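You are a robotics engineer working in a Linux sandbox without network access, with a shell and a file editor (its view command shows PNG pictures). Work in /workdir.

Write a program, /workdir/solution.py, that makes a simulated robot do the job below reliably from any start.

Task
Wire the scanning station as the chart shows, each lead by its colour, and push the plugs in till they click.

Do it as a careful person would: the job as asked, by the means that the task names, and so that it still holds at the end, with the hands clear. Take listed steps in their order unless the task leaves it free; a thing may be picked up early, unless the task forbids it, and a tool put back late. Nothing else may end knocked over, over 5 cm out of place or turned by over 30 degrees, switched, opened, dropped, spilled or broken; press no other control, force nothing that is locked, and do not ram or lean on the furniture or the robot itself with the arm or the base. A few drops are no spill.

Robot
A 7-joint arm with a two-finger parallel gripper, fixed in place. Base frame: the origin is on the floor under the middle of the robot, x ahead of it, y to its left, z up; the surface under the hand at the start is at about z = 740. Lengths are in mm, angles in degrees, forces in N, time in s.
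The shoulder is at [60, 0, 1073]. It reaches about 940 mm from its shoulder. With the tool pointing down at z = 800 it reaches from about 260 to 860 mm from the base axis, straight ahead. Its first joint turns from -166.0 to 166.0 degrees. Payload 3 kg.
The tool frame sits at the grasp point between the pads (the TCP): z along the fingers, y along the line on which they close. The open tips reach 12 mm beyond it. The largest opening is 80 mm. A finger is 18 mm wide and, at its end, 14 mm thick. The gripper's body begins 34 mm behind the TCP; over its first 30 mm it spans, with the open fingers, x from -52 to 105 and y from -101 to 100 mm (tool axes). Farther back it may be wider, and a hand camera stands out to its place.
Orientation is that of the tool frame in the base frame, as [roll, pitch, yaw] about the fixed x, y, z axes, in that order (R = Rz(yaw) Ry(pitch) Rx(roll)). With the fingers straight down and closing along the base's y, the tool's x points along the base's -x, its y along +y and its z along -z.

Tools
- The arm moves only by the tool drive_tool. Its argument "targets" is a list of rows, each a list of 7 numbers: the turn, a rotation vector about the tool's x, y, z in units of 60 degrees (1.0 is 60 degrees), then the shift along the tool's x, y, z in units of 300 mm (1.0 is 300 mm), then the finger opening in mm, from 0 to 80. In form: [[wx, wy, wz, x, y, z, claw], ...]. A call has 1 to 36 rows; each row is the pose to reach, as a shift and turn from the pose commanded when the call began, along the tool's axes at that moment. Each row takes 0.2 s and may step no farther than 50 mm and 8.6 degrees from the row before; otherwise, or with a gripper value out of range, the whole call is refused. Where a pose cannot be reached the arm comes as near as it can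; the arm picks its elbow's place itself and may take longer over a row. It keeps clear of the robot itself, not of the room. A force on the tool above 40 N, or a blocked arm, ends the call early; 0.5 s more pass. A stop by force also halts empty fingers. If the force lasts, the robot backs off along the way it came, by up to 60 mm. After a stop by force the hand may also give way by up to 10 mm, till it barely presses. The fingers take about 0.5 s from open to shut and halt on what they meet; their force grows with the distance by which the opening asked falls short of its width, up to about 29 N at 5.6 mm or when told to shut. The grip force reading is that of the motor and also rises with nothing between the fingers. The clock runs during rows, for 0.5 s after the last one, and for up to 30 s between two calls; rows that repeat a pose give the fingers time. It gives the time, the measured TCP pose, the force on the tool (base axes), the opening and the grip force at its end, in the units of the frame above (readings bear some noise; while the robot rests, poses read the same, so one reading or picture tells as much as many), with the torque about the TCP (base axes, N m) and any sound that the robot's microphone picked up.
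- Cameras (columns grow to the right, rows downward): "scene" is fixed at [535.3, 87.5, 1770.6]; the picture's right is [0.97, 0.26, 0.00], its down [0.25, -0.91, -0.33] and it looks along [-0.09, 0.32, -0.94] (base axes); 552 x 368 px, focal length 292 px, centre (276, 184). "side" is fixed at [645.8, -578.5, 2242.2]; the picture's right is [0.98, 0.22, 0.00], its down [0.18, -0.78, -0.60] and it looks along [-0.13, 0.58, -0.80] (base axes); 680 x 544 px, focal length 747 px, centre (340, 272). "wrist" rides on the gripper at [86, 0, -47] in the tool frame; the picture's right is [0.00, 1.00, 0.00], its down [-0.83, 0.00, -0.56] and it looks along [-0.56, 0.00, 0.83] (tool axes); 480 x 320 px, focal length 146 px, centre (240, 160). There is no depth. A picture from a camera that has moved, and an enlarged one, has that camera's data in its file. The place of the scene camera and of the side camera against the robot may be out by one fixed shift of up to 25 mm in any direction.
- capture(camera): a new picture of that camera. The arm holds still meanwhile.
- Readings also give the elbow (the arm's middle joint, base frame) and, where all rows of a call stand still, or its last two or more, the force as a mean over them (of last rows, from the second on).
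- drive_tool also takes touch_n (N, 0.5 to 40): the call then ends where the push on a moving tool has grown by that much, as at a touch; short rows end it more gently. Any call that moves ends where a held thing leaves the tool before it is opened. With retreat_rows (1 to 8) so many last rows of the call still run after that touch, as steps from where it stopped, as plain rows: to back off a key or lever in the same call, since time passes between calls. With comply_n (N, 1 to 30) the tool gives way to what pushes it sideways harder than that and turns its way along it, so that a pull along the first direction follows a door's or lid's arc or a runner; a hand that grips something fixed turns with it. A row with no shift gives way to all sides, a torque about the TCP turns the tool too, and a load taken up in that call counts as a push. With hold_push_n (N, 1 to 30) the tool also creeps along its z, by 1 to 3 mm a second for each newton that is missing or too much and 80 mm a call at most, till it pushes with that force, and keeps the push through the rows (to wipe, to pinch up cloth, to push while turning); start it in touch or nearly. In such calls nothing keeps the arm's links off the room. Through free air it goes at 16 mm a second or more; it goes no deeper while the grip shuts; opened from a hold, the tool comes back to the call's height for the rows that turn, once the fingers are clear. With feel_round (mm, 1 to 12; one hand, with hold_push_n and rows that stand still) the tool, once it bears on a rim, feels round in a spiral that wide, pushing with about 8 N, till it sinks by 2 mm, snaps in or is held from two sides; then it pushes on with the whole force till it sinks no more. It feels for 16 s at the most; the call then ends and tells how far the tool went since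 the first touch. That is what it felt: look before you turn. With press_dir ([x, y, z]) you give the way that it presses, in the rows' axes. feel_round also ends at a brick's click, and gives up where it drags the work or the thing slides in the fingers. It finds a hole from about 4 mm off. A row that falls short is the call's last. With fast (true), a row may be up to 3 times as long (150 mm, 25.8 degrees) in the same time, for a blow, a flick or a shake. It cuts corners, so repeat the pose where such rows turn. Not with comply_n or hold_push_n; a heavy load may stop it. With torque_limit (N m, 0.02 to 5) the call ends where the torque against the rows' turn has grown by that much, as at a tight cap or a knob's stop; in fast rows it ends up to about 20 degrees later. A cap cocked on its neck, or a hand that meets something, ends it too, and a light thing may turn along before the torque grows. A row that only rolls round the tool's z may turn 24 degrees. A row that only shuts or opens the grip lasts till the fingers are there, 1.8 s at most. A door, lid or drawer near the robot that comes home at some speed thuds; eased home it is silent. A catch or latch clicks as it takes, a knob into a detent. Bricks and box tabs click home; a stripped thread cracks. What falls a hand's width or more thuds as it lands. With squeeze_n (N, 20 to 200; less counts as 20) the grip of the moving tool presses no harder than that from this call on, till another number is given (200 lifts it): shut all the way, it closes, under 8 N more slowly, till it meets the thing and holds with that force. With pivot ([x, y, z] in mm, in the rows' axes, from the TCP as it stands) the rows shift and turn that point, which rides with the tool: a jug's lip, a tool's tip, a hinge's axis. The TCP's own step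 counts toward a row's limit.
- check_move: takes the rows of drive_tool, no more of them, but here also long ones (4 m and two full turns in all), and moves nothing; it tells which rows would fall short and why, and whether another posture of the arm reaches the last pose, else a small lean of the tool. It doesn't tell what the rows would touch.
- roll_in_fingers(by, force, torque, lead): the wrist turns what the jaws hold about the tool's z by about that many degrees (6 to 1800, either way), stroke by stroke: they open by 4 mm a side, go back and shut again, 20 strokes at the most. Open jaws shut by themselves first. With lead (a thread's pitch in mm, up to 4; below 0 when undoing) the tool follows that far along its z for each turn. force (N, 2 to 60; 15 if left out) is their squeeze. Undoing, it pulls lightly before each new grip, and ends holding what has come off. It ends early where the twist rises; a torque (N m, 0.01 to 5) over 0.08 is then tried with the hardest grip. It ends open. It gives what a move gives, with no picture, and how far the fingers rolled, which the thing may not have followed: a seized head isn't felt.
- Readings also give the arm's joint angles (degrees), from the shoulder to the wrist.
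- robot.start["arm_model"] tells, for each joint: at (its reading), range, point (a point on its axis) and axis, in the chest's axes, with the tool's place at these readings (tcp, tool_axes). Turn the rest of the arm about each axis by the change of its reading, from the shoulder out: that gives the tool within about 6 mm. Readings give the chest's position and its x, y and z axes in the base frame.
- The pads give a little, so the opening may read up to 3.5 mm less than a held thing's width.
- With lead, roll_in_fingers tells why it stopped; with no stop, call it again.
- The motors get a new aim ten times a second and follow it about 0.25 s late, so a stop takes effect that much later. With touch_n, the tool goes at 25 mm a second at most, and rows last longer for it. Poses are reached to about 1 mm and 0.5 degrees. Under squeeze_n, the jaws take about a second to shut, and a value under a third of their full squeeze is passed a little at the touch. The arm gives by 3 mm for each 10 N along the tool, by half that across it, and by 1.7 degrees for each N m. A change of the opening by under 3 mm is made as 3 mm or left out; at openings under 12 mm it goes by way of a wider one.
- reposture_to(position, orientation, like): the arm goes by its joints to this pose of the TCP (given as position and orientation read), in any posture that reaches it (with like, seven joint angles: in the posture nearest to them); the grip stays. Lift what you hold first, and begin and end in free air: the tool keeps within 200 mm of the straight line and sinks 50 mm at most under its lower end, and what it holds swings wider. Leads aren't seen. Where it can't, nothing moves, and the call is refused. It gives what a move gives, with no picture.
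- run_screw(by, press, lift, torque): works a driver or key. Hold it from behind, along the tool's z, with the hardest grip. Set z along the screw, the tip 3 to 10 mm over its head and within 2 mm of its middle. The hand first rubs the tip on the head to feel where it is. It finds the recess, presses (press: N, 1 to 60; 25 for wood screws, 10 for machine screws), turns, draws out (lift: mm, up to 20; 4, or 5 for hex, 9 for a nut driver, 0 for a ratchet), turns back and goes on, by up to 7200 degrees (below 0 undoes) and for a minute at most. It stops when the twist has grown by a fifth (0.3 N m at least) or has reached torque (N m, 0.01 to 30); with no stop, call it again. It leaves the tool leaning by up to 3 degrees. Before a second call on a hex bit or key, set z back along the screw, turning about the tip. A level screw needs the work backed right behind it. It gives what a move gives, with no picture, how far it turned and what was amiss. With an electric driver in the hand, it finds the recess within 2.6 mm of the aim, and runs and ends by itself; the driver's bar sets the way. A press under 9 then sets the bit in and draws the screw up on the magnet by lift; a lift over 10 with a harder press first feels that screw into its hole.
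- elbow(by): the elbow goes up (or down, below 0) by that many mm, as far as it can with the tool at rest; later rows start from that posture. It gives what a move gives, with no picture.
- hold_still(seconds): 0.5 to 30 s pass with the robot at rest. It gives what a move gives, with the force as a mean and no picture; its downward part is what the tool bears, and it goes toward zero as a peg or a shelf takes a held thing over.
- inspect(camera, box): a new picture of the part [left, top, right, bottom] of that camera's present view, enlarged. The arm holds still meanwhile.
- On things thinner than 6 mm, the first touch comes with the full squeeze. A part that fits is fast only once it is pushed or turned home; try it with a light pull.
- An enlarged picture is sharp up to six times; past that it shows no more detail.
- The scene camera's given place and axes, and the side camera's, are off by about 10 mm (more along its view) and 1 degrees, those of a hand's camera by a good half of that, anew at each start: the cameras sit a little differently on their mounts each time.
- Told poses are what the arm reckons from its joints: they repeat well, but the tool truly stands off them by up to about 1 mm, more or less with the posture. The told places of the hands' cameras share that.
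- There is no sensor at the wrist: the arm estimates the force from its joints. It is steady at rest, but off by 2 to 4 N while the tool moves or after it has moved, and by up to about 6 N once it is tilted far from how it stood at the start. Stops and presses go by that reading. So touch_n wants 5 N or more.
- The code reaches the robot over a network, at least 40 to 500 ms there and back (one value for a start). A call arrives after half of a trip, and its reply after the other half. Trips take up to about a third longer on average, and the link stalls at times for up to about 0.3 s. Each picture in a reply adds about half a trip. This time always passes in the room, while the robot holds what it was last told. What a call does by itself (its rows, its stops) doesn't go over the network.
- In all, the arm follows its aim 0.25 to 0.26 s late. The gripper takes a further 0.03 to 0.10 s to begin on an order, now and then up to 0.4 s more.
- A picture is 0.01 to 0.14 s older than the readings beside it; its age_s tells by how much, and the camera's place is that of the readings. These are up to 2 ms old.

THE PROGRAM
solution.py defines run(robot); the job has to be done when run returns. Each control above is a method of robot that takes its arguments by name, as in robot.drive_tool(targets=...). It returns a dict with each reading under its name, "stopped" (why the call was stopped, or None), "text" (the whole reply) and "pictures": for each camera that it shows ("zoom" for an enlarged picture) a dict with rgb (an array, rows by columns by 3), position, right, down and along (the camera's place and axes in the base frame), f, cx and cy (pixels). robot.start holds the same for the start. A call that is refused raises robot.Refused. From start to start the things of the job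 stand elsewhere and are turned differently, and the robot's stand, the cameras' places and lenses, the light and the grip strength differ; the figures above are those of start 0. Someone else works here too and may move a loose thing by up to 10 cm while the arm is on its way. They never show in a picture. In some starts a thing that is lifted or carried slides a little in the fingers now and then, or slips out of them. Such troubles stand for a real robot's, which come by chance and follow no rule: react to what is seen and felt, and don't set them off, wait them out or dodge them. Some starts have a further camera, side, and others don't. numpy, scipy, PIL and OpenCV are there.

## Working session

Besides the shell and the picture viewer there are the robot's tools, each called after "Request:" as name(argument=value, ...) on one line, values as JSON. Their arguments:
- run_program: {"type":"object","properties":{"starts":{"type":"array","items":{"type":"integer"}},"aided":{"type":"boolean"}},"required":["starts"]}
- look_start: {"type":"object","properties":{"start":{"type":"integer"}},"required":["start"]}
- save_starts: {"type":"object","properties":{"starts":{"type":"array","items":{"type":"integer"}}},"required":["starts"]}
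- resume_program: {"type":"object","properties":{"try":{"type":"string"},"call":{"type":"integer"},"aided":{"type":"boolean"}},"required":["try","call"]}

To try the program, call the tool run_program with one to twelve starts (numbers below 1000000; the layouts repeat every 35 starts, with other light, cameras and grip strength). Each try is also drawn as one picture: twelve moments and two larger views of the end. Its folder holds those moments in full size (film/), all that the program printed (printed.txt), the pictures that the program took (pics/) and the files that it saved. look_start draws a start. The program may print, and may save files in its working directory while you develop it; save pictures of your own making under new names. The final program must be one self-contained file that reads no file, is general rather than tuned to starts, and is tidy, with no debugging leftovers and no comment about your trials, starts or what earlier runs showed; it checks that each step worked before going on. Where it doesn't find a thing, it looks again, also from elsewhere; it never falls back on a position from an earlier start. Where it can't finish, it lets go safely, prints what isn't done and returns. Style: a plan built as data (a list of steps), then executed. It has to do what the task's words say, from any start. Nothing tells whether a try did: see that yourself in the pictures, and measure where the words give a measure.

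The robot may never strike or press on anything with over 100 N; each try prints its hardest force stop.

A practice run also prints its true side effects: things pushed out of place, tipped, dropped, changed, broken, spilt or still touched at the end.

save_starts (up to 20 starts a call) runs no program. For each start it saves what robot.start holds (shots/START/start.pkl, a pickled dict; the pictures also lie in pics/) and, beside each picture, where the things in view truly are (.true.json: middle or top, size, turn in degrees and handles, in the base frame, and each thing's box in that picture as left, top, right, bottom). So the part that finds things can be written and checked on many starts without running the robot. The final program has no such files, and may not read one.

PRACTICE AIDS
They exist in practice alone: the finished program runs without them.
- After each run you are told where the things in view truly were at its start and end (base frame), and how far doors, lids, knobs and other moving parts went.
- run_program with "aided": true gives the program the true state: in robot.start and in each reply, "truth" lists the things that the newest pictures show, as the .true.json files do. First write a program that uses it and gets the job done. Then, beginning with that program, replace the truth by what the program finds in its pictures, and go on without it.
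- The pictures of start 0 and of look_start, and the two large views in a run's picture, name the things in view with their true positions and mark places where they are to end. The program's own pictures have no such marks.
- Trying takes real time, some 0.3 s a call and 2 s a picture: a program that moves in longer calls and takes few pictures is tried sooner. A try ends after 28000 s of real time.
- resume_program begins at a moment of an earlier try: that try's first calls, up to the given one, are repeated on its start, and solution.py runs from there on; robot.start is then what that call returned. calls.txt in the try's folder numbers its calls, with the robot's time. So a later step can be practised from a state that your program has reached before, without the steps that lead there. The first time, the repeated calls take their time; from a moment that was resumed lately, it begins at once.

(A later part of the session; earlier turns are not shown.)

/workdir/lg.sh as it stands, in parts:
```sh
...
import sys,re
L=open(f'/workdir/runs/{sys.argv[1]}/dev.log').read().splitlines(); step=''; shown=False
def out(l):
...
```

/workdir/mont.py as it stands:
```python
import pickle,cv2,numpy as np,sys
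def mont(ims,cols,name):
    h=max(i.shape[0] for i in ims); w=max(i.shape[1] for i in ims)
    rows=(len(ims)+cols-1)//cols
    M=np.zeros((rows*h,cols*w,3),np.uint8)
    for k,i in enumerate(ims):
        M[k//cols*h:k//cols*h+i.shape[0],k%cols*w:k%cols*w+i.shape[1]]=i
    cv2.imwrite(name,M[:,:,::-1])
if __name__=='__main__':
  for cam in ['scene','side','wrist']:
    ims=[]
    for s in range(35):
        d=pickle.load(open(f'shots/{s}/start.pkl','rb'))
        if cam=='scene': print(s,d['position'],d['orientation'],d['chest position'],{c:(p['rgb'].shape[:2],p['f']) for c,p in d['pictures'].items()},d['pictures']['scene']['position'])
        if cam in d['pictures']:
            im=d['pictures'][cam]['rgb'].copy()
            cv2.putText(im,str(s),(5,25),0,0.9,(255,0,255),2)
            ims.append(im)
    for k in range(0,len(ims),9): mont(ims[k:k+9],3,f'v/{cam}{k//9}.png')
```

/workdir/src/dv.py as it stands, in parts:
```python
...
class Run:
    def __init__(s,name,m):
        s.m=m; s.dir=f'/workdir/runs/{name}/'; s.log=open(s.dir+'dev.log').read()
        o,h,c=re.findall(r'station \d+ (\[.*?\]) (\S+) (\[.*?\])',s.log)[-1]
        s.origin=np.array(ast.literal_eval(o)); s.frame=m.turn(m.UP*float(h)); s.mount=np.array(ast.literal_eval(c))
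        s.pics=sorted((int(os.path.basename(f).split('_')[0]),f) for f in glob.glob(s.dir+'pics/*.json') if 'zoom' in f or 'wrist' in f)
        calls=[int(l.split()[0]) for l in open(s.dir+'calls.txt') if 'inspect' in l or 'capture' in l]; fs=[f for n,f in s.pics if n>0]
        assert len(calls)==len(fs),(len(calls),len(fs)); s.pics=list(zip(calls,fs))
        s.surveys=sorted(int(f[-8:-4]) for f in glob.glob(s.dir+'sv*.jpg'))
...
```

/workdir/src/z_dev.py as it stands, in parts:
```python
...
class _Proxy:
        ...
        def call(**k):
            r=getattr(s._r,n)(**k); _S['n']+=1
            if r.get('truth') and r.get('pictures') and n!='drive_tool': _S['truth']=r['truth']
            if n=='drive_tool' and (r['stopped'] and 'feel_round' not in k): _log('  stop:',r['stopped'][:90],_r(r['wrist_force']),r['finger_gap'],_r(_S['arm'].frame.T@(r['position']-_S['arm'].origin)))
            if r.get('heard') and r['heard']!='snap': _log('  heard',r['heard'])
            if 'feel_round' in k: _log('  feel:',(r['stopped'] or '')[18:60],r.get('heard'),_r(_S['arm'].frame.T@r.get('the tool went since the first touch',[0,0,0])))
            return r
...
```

View /workdir/v/s.png

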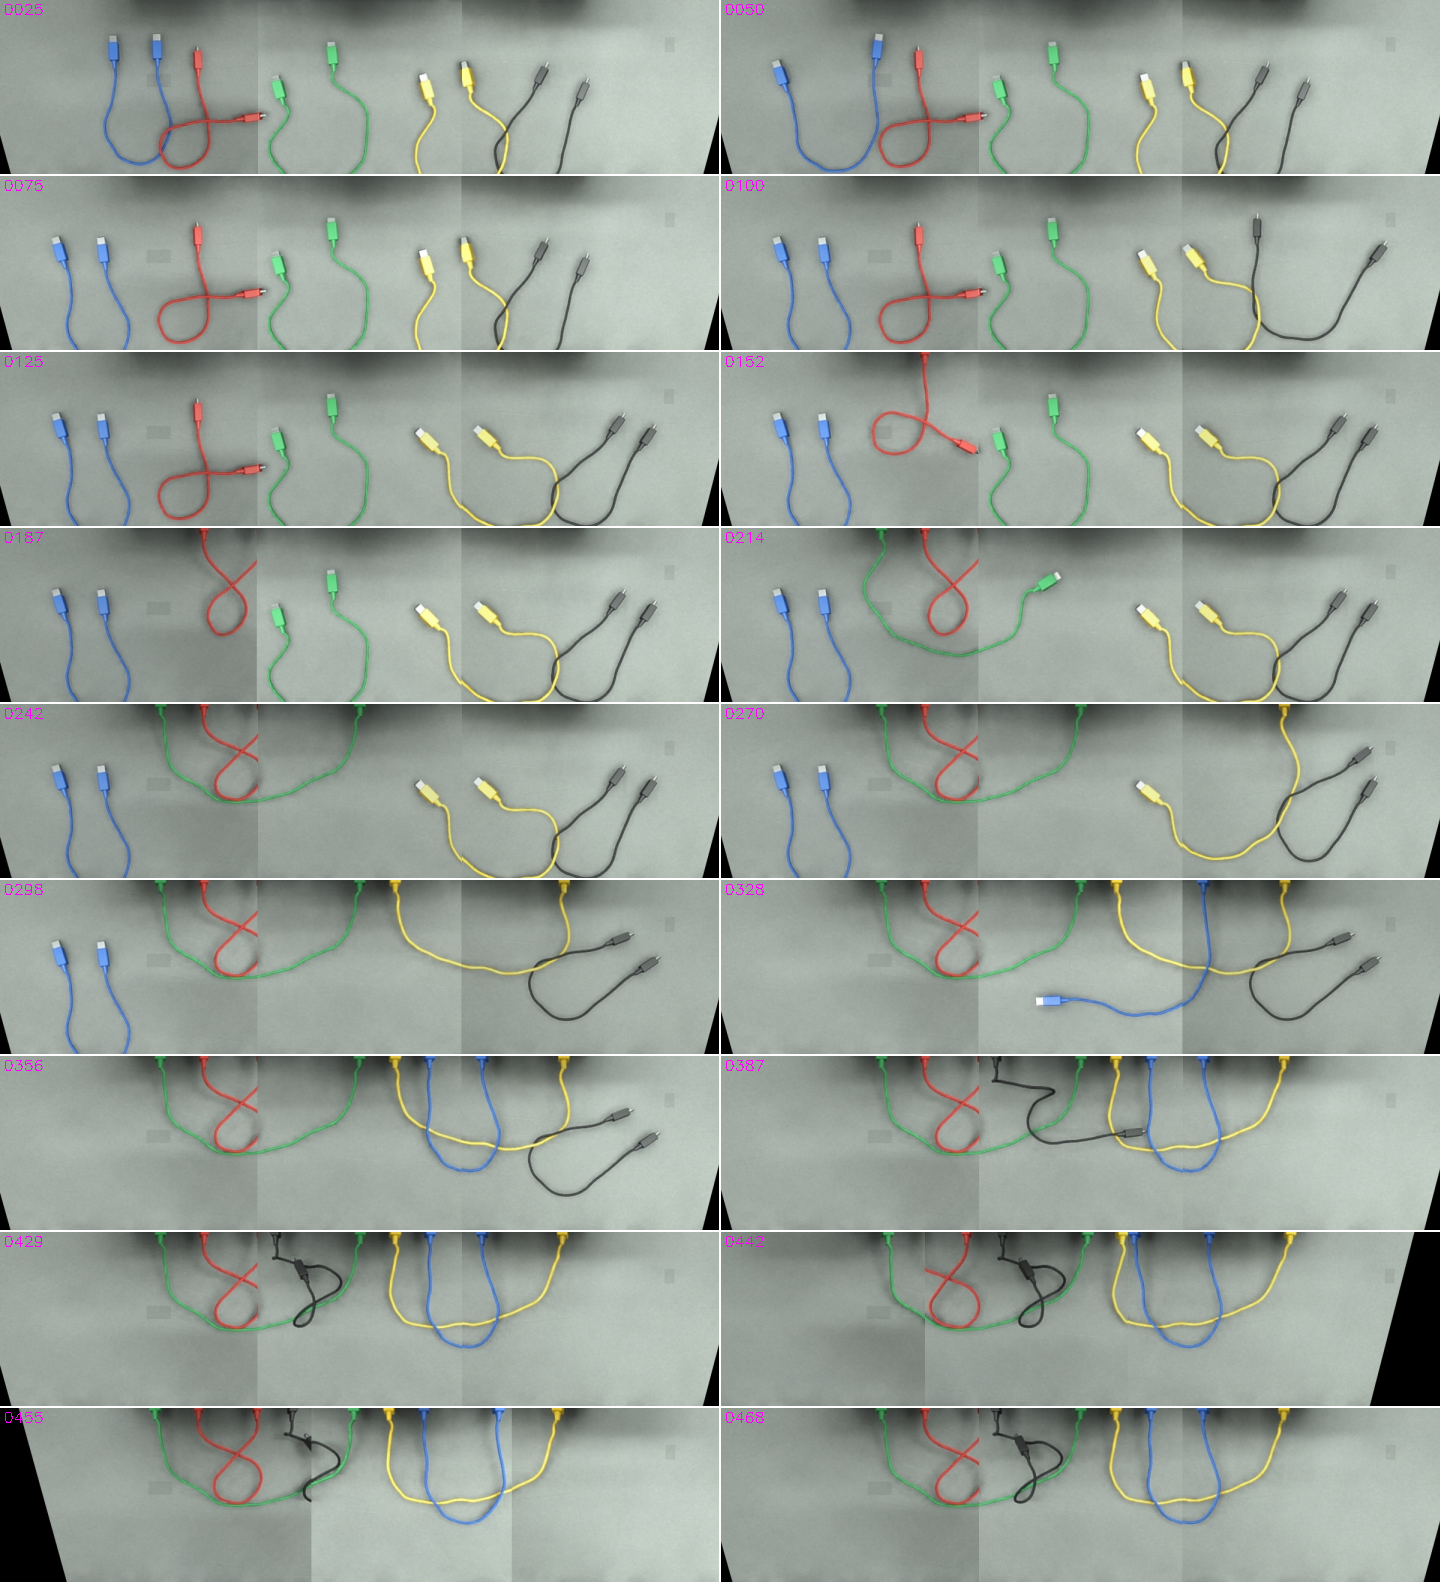

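```bash
cd /workdir; awk -F'[[|]' '$2>=158 && $2<=181 || $2>=393 && $2<=425' runs/020_start79/dev.log | cut -c1-210; cat > pp.py <<'E'
import sys,glob,os,cv2
from mont import mont
# pp.py run scale cols call... : pictures the program took at these calls (or the nearest before)
D=f'runs/{sys.argv[1]}/'; sc=float(sys.argv[2]); cols=int(sys.argv[3])
fs=[f for n,f in sorted((int(os.path.basename(f).split('_')[0]),f) for f in glob.glob(D+'pics/*.png') if 'zoom' in f or 'wrist' in f) if n>0]
calls=[int(l.split()[0]) for l in open(D+'calls.txt') if 'inspect' in l or 'capture' in l][-len(fs):]
ims=[]
for c in map(int,sys.argv[4:]):
    k=max(i for i,n in enumerate(calls) if n<=c); im=cv2.resize(cv2.imread(fs[k])[:,:,::-1],None,fx=sc,fy=sc).copy(); cv2.putText(im,str(calls[k]),(3,14),0,.5,(255,0,255),1); ims.append(im)
mont(ims,cols,'v/s.png')
E
python3 pp.py 020_start79 0.9 3 170 176 393 405 412 435
```

```text
[158|224] seen q=0.90 red [-163.1, 192.1, 8.4] hd=-116 pitch=-5.6 roll=1.2 side=0  TRUE [-163.2, 192.6, 8.0] hd=64 tilt=84
[158|224] grip skew=20 lean=0 open=36 slide=0 z=14.9
[163|234]   closed 12.2 43.7
[163|234] took [-2.7, -0.0, 7.4] 5.6
[168|246] review q [0.37, 0.73] held [-9.3, 0.0, 7.3] -3.0 at [-52.6, 181.2, 77.4]  TRUE [-56.4, 181.1, 78.0] hd=180 tilt=88
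[171|249]   feel: it sank and bears again, or is held from t None [3.2, -0.6, 1.2]
[172|256]   stop: stopped in row 6: the force on the tool changed by as much as was asked; the commanded pos [0.9, 3.0, -0.3] 12.2 [-26.2, 179.5, 51.7]
[172|258] press False [-2.2, -1.5, 1.6] 12.2
[175|260] review q [0.76, 0.78] held [-10.4, 0.0, 7.3] -0.6 at [-44.7, 181.2, 42.5]  TRUE [-49.4, 181.0, 43.0] hd=-179 tilt=83
[178|263]   feel: it sank and bears again, or is held from t snap [7.3, -0.1, 0.4]
[178|267] press True [0.8, -1.1, 0.5] 12.2
[180|270] == green printer DATA 1 None
[393|685] seen q=0.62 black [-132.5, -89.2, 7.6] hd=-84 pitch=-1.2 roll=3.1 side=0  TRUE [-134.0, -86.5, 8.0] hd=-83 tilt=84
[393|685] grip skew=0 lean=0 open=19 slide=0 z=16.8
[398|694]   closed 12.0 43.9
[398|694] took [-2.8, -0.0, 10.1] -0.1
[403|706] review q [0.77, 0.77] held [-3.2, 0.0, 10.3] -0.5 at [-59.0, 53.2, 74.7]  TRUE [-62.3, 53.1, 76.0] hd=-0 tilt=87
[406|710]   feel: it sank and bears again, or is held from t None [3.5, -0.0, 0.9]
[407|718]   stop: stopped in row 6: the force on the tool changed by as much as was asked; the commanded pos [0.3, -0.5, 0.0] 12.0 [-17.4, 50.9, 52.9]
[407|720] press False [0.7, -1.3, 0.3] 12.0
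[410|723] review q [0.8, 0.81] held [-4.0, 0.0, 9.9] -1.2 at [-44.4, 52.4, 42.9]  TRUE [-48.9, 52.4, 44.0] hd=-0 tilt=83
[413|725]   feel: it sank and bears again, or is held from t None [4.0, 0.1, 1.2]
[414|735]   stop: stopped in row 6: the force on the tool changed by as much as was asked; the commanded pos [-1.4, -0.8, 3.2] 12.0 [-19.1, 51.0, 53.9]
[414|737] press False [-0.3, -1.2, 1.6] 12.0
[416|740] SETBACK the black plug did not click into computer POWER gap 12.0
[417|741] move black -> [-88.0, 105.0]
```

View /workdir/v/s.png

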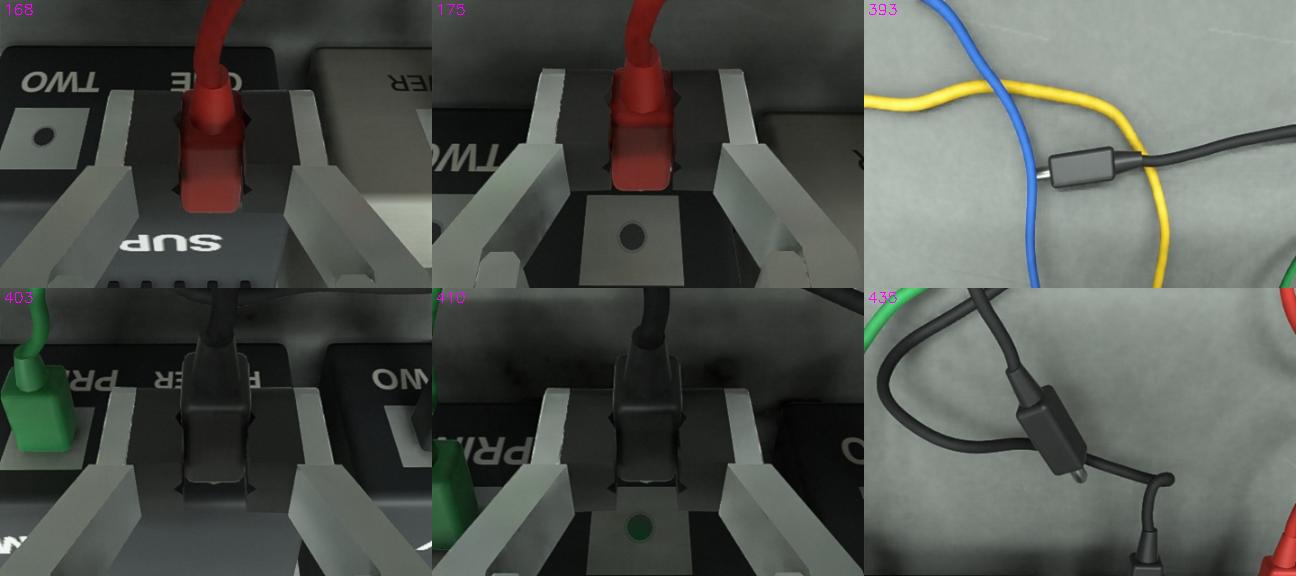

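```bash
cd /workdir; ls; ls src; wc -l src/*.py; cat src/build.sh; cat src/a_head.py src/b_station.py
```

```text
O.dat
base.py
e1.py
e2.py
e3.py
final.py
firsts.py
geo.py
lg.sh
m1.py
m2.py
m3.py
m4.py
mont.py
pics
plugs.dat
pp.py
pv.py
runs
shots
show.py
solution.py
src
st.py
start0
sv.py
t1.py
v
a_head.py
b_station.py
build.sh
c_vision.py
d_hand.py
dev_collect.py
dv.py
e_plan.py
ed.py
t10.py
t2.py
t3.py
t4.py
t5.py
t6.py
t7.py
t8.py
t9.py
x1.py
x2.py
z_dev.py
z_resume.py
  247 src/a_head.py
  108 src/b_station.py
  297 src/c_vision.py
  240 src/d_hand.py
   23 src/dev_collect.py
   29 src/dv.py
  224 src/e_plan.py
    4 src/ed.py
   16 src/t10.py
   10 src/t2.py
   22 src/t3.py
   10 src/t4.py
   11 src/t5.py
   15 src/t6.py
   14 src/t7.py
   11 src/t8.py
   41 src/t9.py
   15 src/x1.py
    6 src/x2.py
   64 src/z_dev.py
    6 src/z_resume.py
 1413 total
#!/bin/bash
cd /workdir/src
cat a_head.py b_station.py c_vision.py d_hand.py e_plan.py > ../final.py
if [ "$1" = final ]; then cp ../final.py ../solution.py; else cat ../final.py z_dev.py > ../solution.py; fi
python -m pyflakes ../final.py 2>/dev/null; python -c "import ast;ast.parse(open('/workdir/solution.py').read())"
"""Wire the scanning station: every lead into the two sockets that the chart gives its colour.

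Once the row of sockets is found, all places are in the station's frame: the origin lies on
the bench under the PRINT socket, x points into the devices, y to the left, z up.
Lengths are in mm, angles in degrees, forces in N.
"""
import itertools
import math
from collections import namedtuple

import cv2
import numpy as np
from scipy import ndimage
from scipy.optimize import least_squares
from scipy.spatial.transform import Rotation

# ---------------------------------------------------------------- the equipment

Socket = namedtuple("Socket", "y hole framed")      # framed: a light plate on a dark device
SOCKETS = {
    "printer DATA": Socket(334.2, "flat", False),
    "printer POWER": Socket(269.1, "round", False),
    "supply ONE": Socket(180.9, "round", True),
    "supply TWO": Socket(127.1, "round", True),
    "computer POWER": Socket(52.1, "round", True),
    "computer PRINT": Socket(0.0, "flat", True),
    "computer READ": Socket(-52.0, "square", True),
    "computer WEIGH": Socket(-104.0, "square", True),
    "scale DATA": Socket(-216.1, "square", False),
    "reader DATA": Socket(-338.8, "square", True),
}
HOLES = {"round": (6.6, 6.6), "flat": (13.4, 5.8), "square": (13.1, 9.0)}
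SOCKET_HEIGHT = 42.3
DEVICE_HEIGHT = 65.0
DEVICE_SPAN = (-382.0, 376.0)
BENCH_EDGE = -303.0
BENCH_LEVEL = 740.0

Shape = namedtuple("Shape", "width height tip")
PLUGS = {
    "red": Shape(13, 13, 10),
    "black": Shape(13, 13, 10),
    "green": Shape(17, 12, 9),
    "yellow": Shape(16, 14, 13),
    "blue": Shape(16, 14, 13),
}
HUES = {"red": (-25, 28, 50), "yellow": (52, 74, 120), "green": (130, 172, 210), "blue": (215, 252, 300)}
HALF_BODY = 15.0
BOOT_LENGTH, BOOT_RADII = 12.0, (4.0, 2.8)
EDGE_RADIUS = 1.6
CORD_WIDTH = 4.5

SHOULDER = np.array([60.0, 0.0])
CAMERA_PLACE = np.array([86.0, 0.0, -47.0])
CAMERA_AXES = np.array([[0, -0.8265, -0.5628], [1, 0, 0], [0, -0.5628, 0.8265]])
UP = np.array([0.0, 0.0, 1.0])
FACING_DOWN = np.diag([-1.0, 1.0, -1.0])


class Setback(Exception):
    """A step did not work this time."""


# ---------------------------------------------------------------- geometry

def vec(x, y, z=0.0):
    return np.array([x, y, z], float)


def toward(heading):
    return vec(math.cos(math.radians(heading)), math.sin(math.radians(heading)))


def bearing(direction):
    return math.degrees(math.atan2(direction[1], direction[0]))


def wrap(angle):
    return (angle + 180) % 360 - 180


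def turn(rotation_vector):
    return Rotation.from_rotvec(rotation_vector, degrees=True).as_matrix()


def tool_axes(heading, lean=0.0, roll=0.0):
    """Fingers down, the camera behind them; a positive lean swings the fingertips forward."""
    return Rotation.from_euler("ZYX", (heading, -lean, roll), degrees=True).as_matrix() @ FACING_DOWN


def box_corners(centre, half):
    return centre + np.array(list(itertools.product((-1, 1), repeat=3))) * half


def beside_devices(y, margin):
    return (y < DEVICE_SPAN[0] - margin) | (y > DEVICE_SPAN[1] + margin)


class View:
    """A wrist picture and the camera that took it."""

    def __init__(self, picture, arm):
        self.picture = picture
        self.rgb = picture["rgb"].astype(np.float32)
        self.f = picture["f"]
        self.centre = np.array([picture["cx"], picture["cy"]], float)
        self.place(arm.frame, arm.origin, arm.mount)

    def place(self, frame, origin, mount):
        axes = np.column_stack([self.picture[k] for k in ("right", "down", "along")])
        self.eye = frame.T @ (self.picture["position"] + axes @ mount[:3] - origin)
        self.axes = frame.T @ axes @ turn(mount[3:])

    def project(self, points):
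        local = (points - self.eye) @ self.axes
        return self.centre + self.f * local[..., :2] / np.maximum(local[..., 2:], 1e-3)

    def sample(self, image, points, outside=np.nan):
        pixels = np.clip(self.project(points) - 0.5, -1e4, 1e4).astype(np.float32)
        return cv2.remap(image, pixels[..., 0], pixels[..., 1], cv2.INTER_LINEAR,
                         borderMode=cv2.BORDER_CONSTANT, borderValue=(outside,) * 4)


# ---------------------------------------------------------------- the arm

class Arm:
    """Moves and pictures in a frame of choice; keeps track of the commanded pose."""

    def __init__(self, robot):
        self.robot = robot
        self.reply = robot.start
        self.frame, self.origin, self.mount = np.eye(3), UP * BENCH_LEVEL, np.zeros(6)
        self.opening = min(80.0, robot.start["finger_gap"])
        self.aim = self.measured()
        self.sounds = []

    def measured(self):
        axes = Rotation.from_euler("xyz", self.reply["orientation"], degrees=True).as_matrix()
        return np.array(self.reply["position"], float), axes

    @property
    def position(self):
        return self.frame.T @ (self.measured()[0] - self.origin)

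    @property
    def axes(self):
        return self.frame.T @ self.measured()[1]

    @property
    def target(self):
        return self.frame.T @ (self.aim[0] - self.origin)

    @property
    def angles(self):
        heading, dip, roll = Rotation.from_matrix(self.frame.T @ self.aim[1] @ FACING_DOWN).as_euler("ZYX", True)
        return self.unwound(heading, self.target), -dip, roll

    @property
    def heading(self):
        return self.angles[0]

    @property
    def lean(self):
        return self.angles[1]

    @property
    def gap(self):
        return self.reply["finger_gap"]

    def azimuth(self, position):
        return bearing(self.origin + self.frame @ position) - bearing(self.frame[:, 0])

    def unwound(self, heading, position):
        """The heading as the last joint counts it at this place."""
        middle = self.azimuth(position) + 45
        return middle + wrap(heading - middle)

    def nearest_heading(self, heading, position):
        """The heading itself, or the nearest one that the last joint allows."""
        middle = self.azimuth(position) + 45
        return middle + np.clip(wrap(heading - middle), -155, 155)

    def can_reach(self, position, heading=0.0, lean=0.0):
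        wrist = self.origin + self.frame @ (position - 200 * tool_axes(heading, lean)[:, 2])
        return (230 < np.linalg.norm(wrist[:2] - SHOULDER) < 788
                and abs(wrap(self.nearest_heading(heading, position) - heading)) < 0.1)

    def within_reach(self, position, heading=0.0, lean=0.0):
        """The place itself, or the nearest one on the way from it to the middle of the arm's range."""
        outward = toward(self.azimuth(position))
        return next((position - outward * k for k in sorted(range(-100, 300, 5), key=abs)
                     if self.can_reach(position - outward * k, heading, lean)), position)

    def drive(self, rows, **options):
        self.reply = self.robot.drive_tool(targets=rows, **options)
        if self.reply.get("heard"):
            self.sounds.append(str(self.reply["heard"]))
        if self.reply["stopped"]:
            self.aim = self.measured()
        return not self.reply["stopped"]

    def go(self, position=None, heading=None, lean=None, opening=None, roll=0.0, step=45.0, rest=0, **options):
        """Move in a straight line; tell whether the move ran to its end."""
        position = self.target if position is None else position
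        heading = self.heading if heading is None else self.unwound(heading, position)
        lean = self.lean if lean is None else lean
        self.opening = self.opening if opening is None else opening
        begin, end = np.r_[self.target, self.angles], np.r_[position, heading, lean, roll]
        span = end - begin
        count = math.ceil(max(1, np.linalg.norm(span[:3]) / step, np.linalg.norm(span[3:]) / 7))
        poses = [(self.origin + self.frame @ p[:3], self.frame @ tool_axes(*p[3:]))
                 for p in np.linspace(begin, end, count + 1)[1:]]
        poses += poses[-1:] * rest
        for first in range(0, len(poses), 24):
            batch = poses[first:first + 24]
            place, axes = self.aim
            rows = [[*(Rotation.from_matrix(axes.T @ a).as_rotvec(degrees=True) / 60).tolist(),
                     *(axes.T @ (p - place) / 300).tolist(), float(self.opening)] for p, a in batch]
            if not self.drive(rows, **options):
                return False
            self.aim = batch[-1]
        return True

    def travel(self, position, heading=0.0, lean=0.0, opening=None):
        """Move the empty hand through free air, where it has to end as commanded."""
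        if not self.go(position, heading, lean, opening):
            raise Setback("the arm met something on its way")
        place, axes = self.measured()
        twist = Rotation.from_matrix(axes.T @ self.aim[1]).magnitude()
        if np.linalg.norm(place - self.aim[0]) > 1.2 or math.degrees(twist) > 0.6:
            self.aim = place, axes

    def look(self, points=None):
        """A picture from the wrist, enlarged to the given points."""
        if points is None:
            return View(self.robot.capture(camera="wrist")["pictures"]["wrist"], self)
        lens = self.robot.start["pictures"]["wrist"]
        size = np.array(lens["rgb"].shape[1::-1])
        local = ((points - self.position) @ self.axes - CAMERA_PLACE) @ CAMERA_AXES
        pixels = [lens["cx"], lens["cy"]] + lens["f"] * local[:, :2] / np.maximum(local[:, 2:], 1)
        low, high = np.clip(pixels.min(0) - 4, 0, size), np.clip(pixels.max(0) + 4, 0, size)
        extent = np.ceil(size * np.clip(((high - low) / size).max(), 1 / 6, 1))
        corner = np.clip(np.round((low + high - extent) / 2), 0, size - extent)
        box = [int(v) for v in (*corner, *(corner + extent))]
        return View(self.robot.inspect(camera="wrist", box=box)["pictures"]["zoom"], self)


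# ---------------------------------------------------------------- finding the station

def socket_place(name):
    return vec(0, SOCKETS[name].y, SOCKET_HEIGHT)


def find_row(view):
    """Search a picture for the row of framed sockets: (share that matches, origin, heading)."""
    shade = np.log(view.rgb.min(2) + 12)
    cell = 3.0
    ahead, across = np.arange(90, 600, cell), np.arange(-660, 661, cell)
    framed = [round(s.y / cell) for s in SOCKETS.values() if s.framed]
    facing = bearing(view.axes[:, 1] + view.axes[:, 2])
    best = (0.0, None, None)
    for heading in facing + np.arange(-60, 61):
        floor = (view.eye * [1, 1, 0] + ahead[:, None, None] * toward(heading)
                 + across[None, :, None] * toward(heading + 90))
        hole, under, over, case = (view.sample(shade, floor + UP * (SOCKET_HEIGHT + rise))
                                   for rise in (0, -7.5, 7.5, 17))
        plate = (np.roll(hole, 3, 1) + np.roll(hole, -3, 1) + under + over) / 4
        case = np.maximum(np.maximum(np.roll(hole, 7, 1), np.roll(hole, -7, 1)), case)
        match = np.nan_to_num(np.clip(np.minimum(plate - case, 3 * (plate - hole)), 0, 0.5)) * 2
        match = (cv2.dilate(match, np.ones((3, 3))) + 0.2 * match) / 1.2
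        total = np.mean([np.roll(match, -shift, 1) for shift in framed], 0)
        peak = np.unravel_index(total.argmax(), total.shape)
        if total[peak] > best[0]:
            best = (float(total[peak]), floor[peak], heading)
    return best


def socket_pattern(socket, cell):
    size = (32, 28) if socket.framed else (23, 19)
    y, z = np.meshgrid(*(np.arange(-n / 2 + cell / 8, n / 2, cell / 4) for n in size))
    width, height = HOLES[socket.hole]
    if socket.hole == "round":
        outside = np.hypot(y, z) - width / 2
    else:
        outside = np.maximum(abs(y) - width / 2, abs(z) - height / 2)
    pattern = np.where(outside < 0, 0.25, np.where(outside < 0.7, 0.75, 1.0)).astype(np.float32)
    pattern[(abs(y) > 13) | (abs(z) > 11)] = 0.2
    return cv2.resize(pattern, None, fx=0.25, fy=0.25, interpolation=cv2.INTER_AREA)


def match_socket(view, name, search, cell=0.25):
    """The pixel at which an empty socket shows, or None."""
    pattern = socket_pattern(SOCKETS[name], cell)
    margin = round(search / cell)
    z, y = ((np.arange(n + 2 * margin) - (n - 1) / 2 - margin) * cell for n in pattern.shape)
    face = socket_place(name) + y[None, :, None] * vec(0, 1) + z[:, None, None] * UP
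    score = cv2.matchTemplate(view.sample(view.rgb.mean(2), face, 0.0), pattern, cv2.TM_CCOEFF_NORMED)
    row, column = np.unravel_index(score.argmax(), score.shape)
    if score.max() < 0.8 or max(abs(row - margin), abs(column - margin)) == margin:
        return None
    return view.project(socket_place(name) + vec(0, column - margin, row - margin) * cell)


def fit_station(arm, views, search):
    """Refine the station's frame and the camera's seat on the hand; count the sightings that agree."""
    sightings = []
    for view, names in views:
        view.place(arm.frame, arm.origin, arm.mount)
        found = ((name, match_socket(view, name, search)) for name in names)
        sightings += [(view, socket_place(name), pixel) for name, pixel in found if pixel is not None]

    def misses(v):
        for view, _ in views:
            view.place(turn(UP * v[3]), v[:3], v[4:])
        seen = [(view.project(place) - pixel) / view.f * np.linalg.norm(place - view.eye)
                for view, place, pixel in sightings]
        expected = np.r_[(v[2] - BENCH_LEVEL) / 3, v[4:7] / 6, v[7:] / 0.6] * 0.5
        return np.concatenate([expected, *seen])

    fit = least_squares(misses, np.r_[arm.origin, bearing(arm.frame[:, 0]), arm.mount],
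                        loss="soft_l1", f_scale=0.4)
    arm.origin, arm.frame, arm.mount = fit.x[:3], turn(UP * fit.x[3]), fit.x[4:]
    return int(np.sum(np.linalg.norm(fit.fun[7:].reshape(-1, 2), axis=1) < 1.0))


def measure_station(arm):
    """Look at the sockets from several sides; tell whether they are where the frame says."""
    views = []
    for y, heading, distance, height, lean in [
            (-26, 0, 130, 210, 0), (-26, 40, 110, 160, 0), (-26, 0, 80, 140, 0), (-26, -40, 110, 160, 0),
            (-26, 0, 90, 120, 22), (-270, 0, 90, 170, 0), (150, 0, 90, 170, 0), (290, 0, 90, 170, 0)]:
        arm.travel(vec(0, y, height) - toward(heading) * distance, heading, lean)
        names = [name for name, socket in SOCKETS.items() if abs(socket.y - y) < 125]
        corners = np.concatenate([box_corners(socket_place(name), vec(0, 28, 28)) for name in names])
        views.append((arm.look(corners), names))
    fit_station(arm, views, 20)
    return fit_station(arm, views, 8) >= 0.6 * sum(len(names) for _, names in views)


def find_station(arm):
    """Face the row of sockets, looking round if need be, and make the station's frame the arm's."""
    share, origin, _ = find_row(View(arm.robot.start["pictures"]["wrist"], arm))
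    first = bearing(origin if share > 0.65 else arm.position)
    for change, distance in itertools.product((0, -30, 30, -65, 65), (470, 400)):
        arm.frame, arm.origin, arm.mount = np.eye(3), UP * BENCH_LEVEL, np.zeros(6)
        arm.travel(arm.target * [1, 1, 0] + UP * max(arm.target[2], 270), arm.heading)
        arm.travel(toward(first + change) * distance + UP * 270, first + change)
        share, origin, heading = find_row(arm.look())
        if share > 0.7:
            arm.frame, arm.origin = turn(UP * heading), origin + UP * BENCH_LEVEL
            if measure_station(arm):
                return
    raise Setback("the row of sockets was not found")
```

```bash
cd /workdir; cat src/c_vision.py
```

```text
# ---------------------------------------------------------------- seeing the leads

Plug = namedtuple("Plug", "colour position axes on_side")      # x of the axes points to the tip


def width_of(plug):
    return PLUGS[plug.colour][1 if plug.on_side else 0]


def height_of(plug):
    return PLUGS[plug.colour][0 if plug.on_side else 1]


def white_balance(view):
    grey = np.median(view.rgb.reshape(-1, 3), 0) + 1
    return grey.mean() / grey


def paint(view, white):
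    """Add two maps for each colour to a view: where it shows (0 to 1), and how strongly."""
    rgb = cv2.GaussianBlur(view.rgb, (0, 0), 0.7) * white
    warm, sunny = rgb[..., 0] - rgb[..., 1], (rgb[..., 0] + rgb[..., 1] - 2 * rgb[..., 2]) / 3 ** 0.5
    hue = np.degrees(np.arctan2(sunny, warm))
    view.coloured = np.clip(np.hypot(warm, sunny) / (np.minimum(rgb.sum(2), 400) + 30) * 9 - 0.7, 0, 1)
    view.masks, view.strengths = {}, {}
    for colour, (low, usual, high) in HUES.items():
        within = np.clip(np.minimum(wrap(hue - low), wrap(high - hue)) / 8, 0, 1)
        view.masks[colour] = view.coloured * within
        view.strengths[colour] = np.hypot(warm, sunny) * np.cos(np.radians(hue - usual))
    light = rgb.mean(2)
    cell = 5 * view.f / max(view.eye[2], 100)
    small = cv2.resize(light, None, fx=1 / cell, fy=1 / cell, interpolation=cv2.INTER_AREA)
    bench = cv2.resize(ndimage.percentile_filter(small, 60, 11), light.shape[::-1])
    plain = np.clip(1 - 3 * cv2.dilate(view.coloured, np.ones((3, 3))), 0, 1)
    shade = (light + 5) / (bench + 5)
    dark = np.clip((0.78 - shade) / 0.12, 0, 1) * plain
    disc = cv2.getStructuringElement(cv2.MORPH_ELLIPSE, (2 * round(1.6 * cell) + 1,) * 2)
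    glossy = cv2.morphologyEx(dark, cv2.MORPH_CLOSE, disc) * np.clip((1.05 - shade) / 0.15, 0, 1)
    view.masks["black"] = np.maximum(dark, glossy * plain)
    view.strengths["black"] = -np.log(rgb.max(2) + 10)
    return view


def plug_pattern(shape):
    """Weights on a millimetre grid that answer to a plug seen from above."""
    along, across = np.meshgrid(np.arange(-28, 29), abs(np.arange(-16, 17)))
    narrow, wide = min(shape[:2]) / 2, max(shape[:2]) / 2
    body, boot = abs(along) < HALF_BODY, (along < -HALF_BODY - 1) & (along >= -27)
    zones = [(1.0, body & (across < narrow)),
             (-0.6, body & (across > wide + 2.5) & (across < wide + 7)),
             (-0.35, (along > HALF_BODY + 1) & (along < 26) & (across < narrow)),
             (0.3, boot & (across < 3)),
             (-0.2, boot & (across > 5) & (across < 10))]
    return sum(weight * zone / zone.sum() for weight, zone in zones).astype(np.float32)


def grid(centre, heading, half_length, half_width):
    along, across = np.meshgrid(np.arange(-half_length, half_length + 1), np.arange(-half_width, half_width + 1))
    return centre + along[..., None] * toward(heading) + across[..., None] * toward(heading + 90)


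def spot_plugs(view, colour, centre, half_length, half_width):
    """Loose plugs of a colour in a part of the bench: a list of (score, plug)."""
    shape = PLUGS[colour]
    own = view.masks[colour]
    hidden = np.max([mask for other, mask in view.masks.items() if other != colour], 0)
    layers = np.dstack([own, hidden])
    pattern = plug_pattern(shape)
    area = grid(centre * [1, 1, 0] + UP * 8, 0, half_length, half_width)
    thick = cv2.GaussianBlur(view.sample(own, area, 0.0), (0, 0), 4.5)
    peaks = (thick > 0.47) & (thick == cv2.dilate(thick, np.ones((13, 13))))
    found = []
    for peak in area[peaks]:
        best = (0.0,)
        for heading in range(0, 360, 6):
            patch = grid(peak, heading, 40, 22)
            seen, covered = cv2.split(view.sample(layers, patch, 0.0))
            excused = cv2.matchTemplate(covered * (1 - seen), pattern.clip(0), cv2.TM_CCORR)
            score = cv2.matchTemplate(seen, pattern, cv2.TM_CCORR) + 0.5 * np.minimum(excused, 0.4)
            row, column = np.unravel_index(score.argmax(), score.shape)
            if score.max() > best[0]:
                middle = patch[row + 16, column + 28] * [1, 1, 0] + UP * shape.height / 2
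                best = (float(score.max()), Plug(colour, middle, turn(UP * heading), False))
        found.append(best)
    return [entry for entry in found if entry[0] > 0.75]


def outline(plug, eye):
    """Points on a plug's outline and their outward normals, in the plug's own axes."""
    eye = plug.axes.T @ (eye - plug.position)
    core = vec(HALF_BODY, width_of(plug) / 2, height_of(plug) / 2) - EDGE_RADIUS
    points, normals = [], []
    for axis, first, second in itertools.product(range(3), (-1, 1), (-1, 1)):
        middle = np.insert([first, second], axis, 0) * core
        if np.sum((np.sign(middle) * eye > core + EDGE_RADIUS)) != 1:
            continue
        for offset in np.linspace(-1, 1, int(core[axis] * 1.4) + 1) * (core[axis] - 0.4):
            point = middle + offset * np.eye(3)[axis]
            normal = np.cross(np.eye(3)[axis], point - eye)
            normal *= np.sign(normal @ middle) / np.linalg.norm(normal)
            points.append(point + EDGE_RADIUS * normal)
            normals.append(normal)
    on_body = len(points)
    for share, side in itertools.product(np.linspace(0.15, 0.85, 6), (-1, 1)):
        point = vec(-HALF_BODY - BOOT_LENGTH * share, 0)
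        normal = side * np.cross([1, 0, 0], point - eye)
        normal /= np.linalg.norm(normal)
        points.append(point + normal * np.interp(share, (0, 1), BOOT_RADII))
        normals.append(normal)
    points, normals = np.array(points), np.array(normals)

    rays = points + 0.8 * normals - eye
    rays /= np.linalg.norm(rays, axis=1, keepdims=True)
    walls = (np.array([-1, 1])[:, None, None] * (core + 0.7 * EDGE_RADIUS) - eye) / (rays + 1e-9)
    hits_body = walls.min(0).max(1) < walls.max(0).min(1)
    tail = np.array([vec(-HALF_BODY - back, 0) for back in range(1, 22, 2)]) - eye
    hits_tail = np.linalg.norm(np.cross(tail, rays[:, None]), axis=2).min(1) < BOOT_RADII[0] + 0.3
    free = ~np.r_[hits_tail[:on_body], hits_body[on_body:]]
    return points[free], normals[free], eye


def find_edges(view, plug, search, step=0.1):
    """For each point of the outline: how far outside it the picture has an edge, and how clear a one."""
    points, normals, eye = outline(plug, view.eye)
    offsets = np.arange(-search - 0.8, search + 0.81, step)
    tangents = np.cross(normals, points - eye)
    tangents /= np.linalg.norm(tangents, axis=1, keepdims=True)
    black = plug.colour == "black"
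    layers = np.dstack([view.strengths[plug.colour], view.coloured if black else view.masks[plug.colour]])
    lines = points[:, None] + normals[:, None] * offsets[:, None]
    profile = np.mean([view.sample(layers, plug.position + (lines + shift * tangents[:, None]) @ plug.axes.T)
                       for shift in (-0.5, 0, 0.5)], 0)
    strength, mask = np.moveaxis(np.nan_to_num(profile), 2, 0)
    blur = max(0.8 * np.linalg.norm(eye) / view.f, 0.12) / step
    fall = -2.5 * blur * ndimage.gaussian_filter1d(strength, blur, axis=1, order=1, mode="nearest")[:, 7:-7]
    inner, outer, offsets = mask[:, :-14], mask[:, 14:], offsets[7:-7]
    if black:
        clarity = np.maximum(fall, -0.4 * fall) * (1 - inner) / 0.3
    else:
        clarity = fall / (strength[:, :-14].clip(0) + 8) * np.clip(inner - outer, 0, 1) / 0.45
    clarity[np.isnan(profile).any((1, 2))] = 0
    best = (clarity * (1 - 0.4 * (offsets / search) ** 2)).argmax(1)
    slopes = np.hstack([normals, np.radians(np.cross(points, normals))])
    return slopes, offsets[best], np.clip(clarity[np.arange(len(best)), best], 0, 1)


def fit_plug(views, guess, doubt, searches=(4, 3, 2, 1.2, 0.8)):
    """Lay a plug's outline on its edges in the views: (share of the outline that fits, plug).

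    doubt: how far the guess may be out, as shifts along and turns about the plug's axes.
    """
    change, plug, stiffness = np.zeros(6), guess, np.array(doubt, float) ** -2
    for search in searches:
        slopes, offsets, clarity = map(np.concatenate, zip(*(find_edges(v, plug, search) for v in views)))
        update = np.zeros(6)
        for tolerance in (search / 2, search / 3, 0.3, 0.25):
            weights = 6 * clarity / (1 + ((offsets - slopes @ update) / tolerance) ** 2) ** 2
            update = np.linalg.solve(slopes.T @ (slopes * weights[:, None]) + np.diag(stiffness),
                                     slopes.T @ (weights * offsets) - stiffness * change)
        change += update
        plug = guess._replace(position=guess.position + guess.axes @ change[:3],
                              axes=guess.axes @ turn(change[3:]))
    return float(np.mean(clarity * (abs(offsets - slopes @ update) < 0.5))), plug


def measure_plug(views, guess):
    """The best fit among the ways in which a plug may lie where it was spotted."""
    shape = PLUGS[guess.colour]
    sight = guess.position - views[0].eye
    fits = []
    for on_side, rise in itertools.product({False, shape.width != shape.height}, (0, 6, 14)):
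        level = (shape.width if on_side else shape.height) / 2 + rise
        start = guess._replace(position=guess.position + sight * (level - guess.position[2]) / sight[2],
                               on_side=on_side)
        quality, plug = fit_plug(views, start, (5, 5, 2 + rise / 4, 2 + rise, 2 + rise, 8))
        fits.append((quality - 0.03 * on_side - 0.004 * rise, plug))
    return max(fits, key=lambda fit: fit[0])


def obstacles_round(views, plug):
    """Points near a plug at which all views show the same colour, the plug itself left out."""
    floor = grid(plug.position * [1, 1, 0], 0, 50, 50)[::2, ::2]
    points = np.concatenate([floor + UP * z for z in (2, 5, 8, 11, 14, 18, 22, 27, 33, 40)])
    half = vec(HALF_BODY, width_of(plug) / 2, height_of(plug) / 2)
    body = np.r_[box_corners(np.zeros(3), half + 1.2), box_corners(vec(-HALF_BODY - BOOT_LENGTH, 0), 4)]
    filled = np.zeros(points.shape[:2])
    for colour in HUES:
        seen = []
        for view in views:
            mask = view.masks[colour].copy()
            if colour == plug.colour:
                corners = view.project(plug.position + body @ plug.axes.T)
                cv2.fillConvexPoly(mask, cv2.convexHull(np.round(corners).astype(np.int32)), 0)
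            seen.append(view.sample(mask, points, 0.0))
        filled = np.maximum(filled, np.min(seen, 0))
    return points[filled > 0.7]


def neighbours_of(view, plug):
    """Points near a plug that other plugs take up: wherever a lead shows far wider than a cord."""
    area = grid(plug.position * [1, 1, 0] + UP * 9, 0, 55, 55)
    along, across, _ = np.moveaxis(abs((area - plug.position) @ plug.axes), 2, 0)
    apart = (along > HALF_BODY + 2) | (across > width_of(plug) / 2 + 2)
    disc = cv2.getStructuringElement(cv2.MORPH_ELLIPSE, (11, 11))
    return area[np.any([ndimage.binary_opening((view.sample(mask, area, 0.0) > 0.5) & apart, disc)
                        for mask in view.masks.values()], 0)]


class Survey:
    """The bench from above: where each lead shows, and where its loose plugs lie."""

    CENTRE, HALF_LENGTH, HALF_WIDTH = vec(-152, 0), 146, 600

    def __init__(self, views):
        self.views, self.found = views, {}
        self.floor = grid(self.CENTRE + UP * 3, 0, self.HALF_LENGTH, self.HALF_WIDTH)
        nearest = np.argmin([abs(self.floor[..., 1] - view.eye[1]) for view in views], 0)
        self.leads, self.strengths = {}, {}
        for colour in PLUGS:
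            self.leads[colour] = np.choose(nearest, [v.sample(v.masks[colour], self.floor, 0.0) for v in views])
            self.strengths[colour] = np.choose(nearest, [v.sample(v.strengths[colour], self.floor, 0.0) for v in views])

    def at(self, layer, points):
        cells = (points - self.floor[0, 0])[..., 1::-1]
        return ndimage.map_coordinates(layer, np.moveaxis(cells, -1, 0), order=1)

    def others(self, colour):
        return np.max([mask for other, mask in self.leads.items() if other != colour], 0)

    def plugs(self, colour):
        """What looks like a loose plug of this colour, the clearest first."""
        if colour not in self.found:
            rated = []
            for view in self.views:
                for score, plug in spot_plugs(view, colour, vec(-136, view.eye[1]), 162, 235):
                    quality, _ = fit_plug([view], plug, (3, 3, 1, 1, 1, 8), (3, 2, 1.2))
                    x, y, _ = plug.position
                    if score + quality > 1.25 and BENCH_EDGE < x and (x < -18 or beside_devices(y, 15)):
                        rated.append((score + quality - abs(y - view.eye[1]) / 2000, plug))
            self.found[colour] = []
            for _, plug in sorted(rated, key=lambda entry: -entry[0]):
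                if all(np.linalg.norm(plug.position - other.position) > 14 for other in self.found[colour]):
                    self.found[colour].append(plug)
        return self.found[colour]

    def cord(self, plug, length=250):
        """Follow the cord behind a plug: points on it, 3 mm apart."""
        trail = np.maximum(cv2.GaussianBlur(self.leads[plug.colour], (0, 0), 2),
                           0.5 * cv2.GaussianBlur(self.others(plug.colour), (0, 0), 3))
        bends = np.array(list(itertools.product(range(-18, 19, 3), range(-6, 7, 3))))
        turns = bends[:, :1] + bends[:, 1:] * np.arange(7)
        heading = bearing(-plug.axes[:, 0])
        points = [plug.position * [1, 1, 0] + (HALF_BODY + BOOT_LENGTH) * toward(heading)]
        while 3 * len(points) < length:
            angles = np.radians(heading + turns)
            arcs = points[-1] + 3 * np.cumsum(np.dstack([np.cos(angles), np.sin(angles), 0 * angles]), 1)
            scores = self.at(trail, arcs).mean(1) - abs(bends) @ [0.003, 0.006]
            if scores.max() < 0.25:
                break
            points.append(arcs[scores.argmax(), 0])
            heading += bends[scores.argmax(), 0]
        return np.array(points)

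    def prominence(self, colour, cord):
        """How strongly a cord's own colour shows along it; 1 is usual."""
        strength = ndimage.minimum_filter1d(self.at(self.strengths[colour], cord), 5)
        usual = np.median(strength)
        return 1 + strength - usual if colour == "black" else strength / max(usual, 1)

    def lies_on(self, top, under):
        """Whether two leads cross, with the first one uppermost at each crossing."""
        uppermost = []
        for cords in itertools.product(*(map(self.cord, self.plugs(colour)[:2]) for colour in (top, under))):
            upper, lower = (ndimage.zoom(cord, (3, 1), order=1) for cord in cords)
            gaps = np.linalg.norm(upper[:, None] - lower, axis=2)
            first, second = np.nonzero((gaps < 1.5) & (gaps == ndimage.minimum_filter(gaps, 21)))
            uppermost += list(self.prominence(top, upper)[first] > self.prominence(under, lower)[second])
        return bool(uppermost) and all(uppermost)

    def extent(self, colour, side):
        """How far a lead reaches to the left (side 1) or to the right (side -1)."""
        return max((side * self.cord(plug)[:, 1]).max() for plug in self.plugs(colour)[:2])

    def clearing(self, wish, colour, neighbours, usable):
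        """The usable place nearest to a wish where a plug can lie free of other leads and plugs."""
        taken = self.others(colour) > 0.4
        for plug in neighbours:
            taken |= np.linalg.norm(self.floor - plug.position, axis=2) < 25
        room = ndimage.distance_transform_edt(cv2.dilate(taken.astype(np.uint8), np.ones((1, 41))) == 0)
        cost = np.linalg.norm(self.floor - wish, axis=2) + 10 * np.maximum(28 - room, 0)
        places, cost = self.floor[::5, ::5].reshape(-1, 3) * [1, 1, 0], cost[::5, ::5].ravel()
        for place in places[cost.argsort()]:
            if -240 < place[0] < -85 and usable(place):
                return place
        raise Setback(f"there is no free place for the {colour} plug")
```

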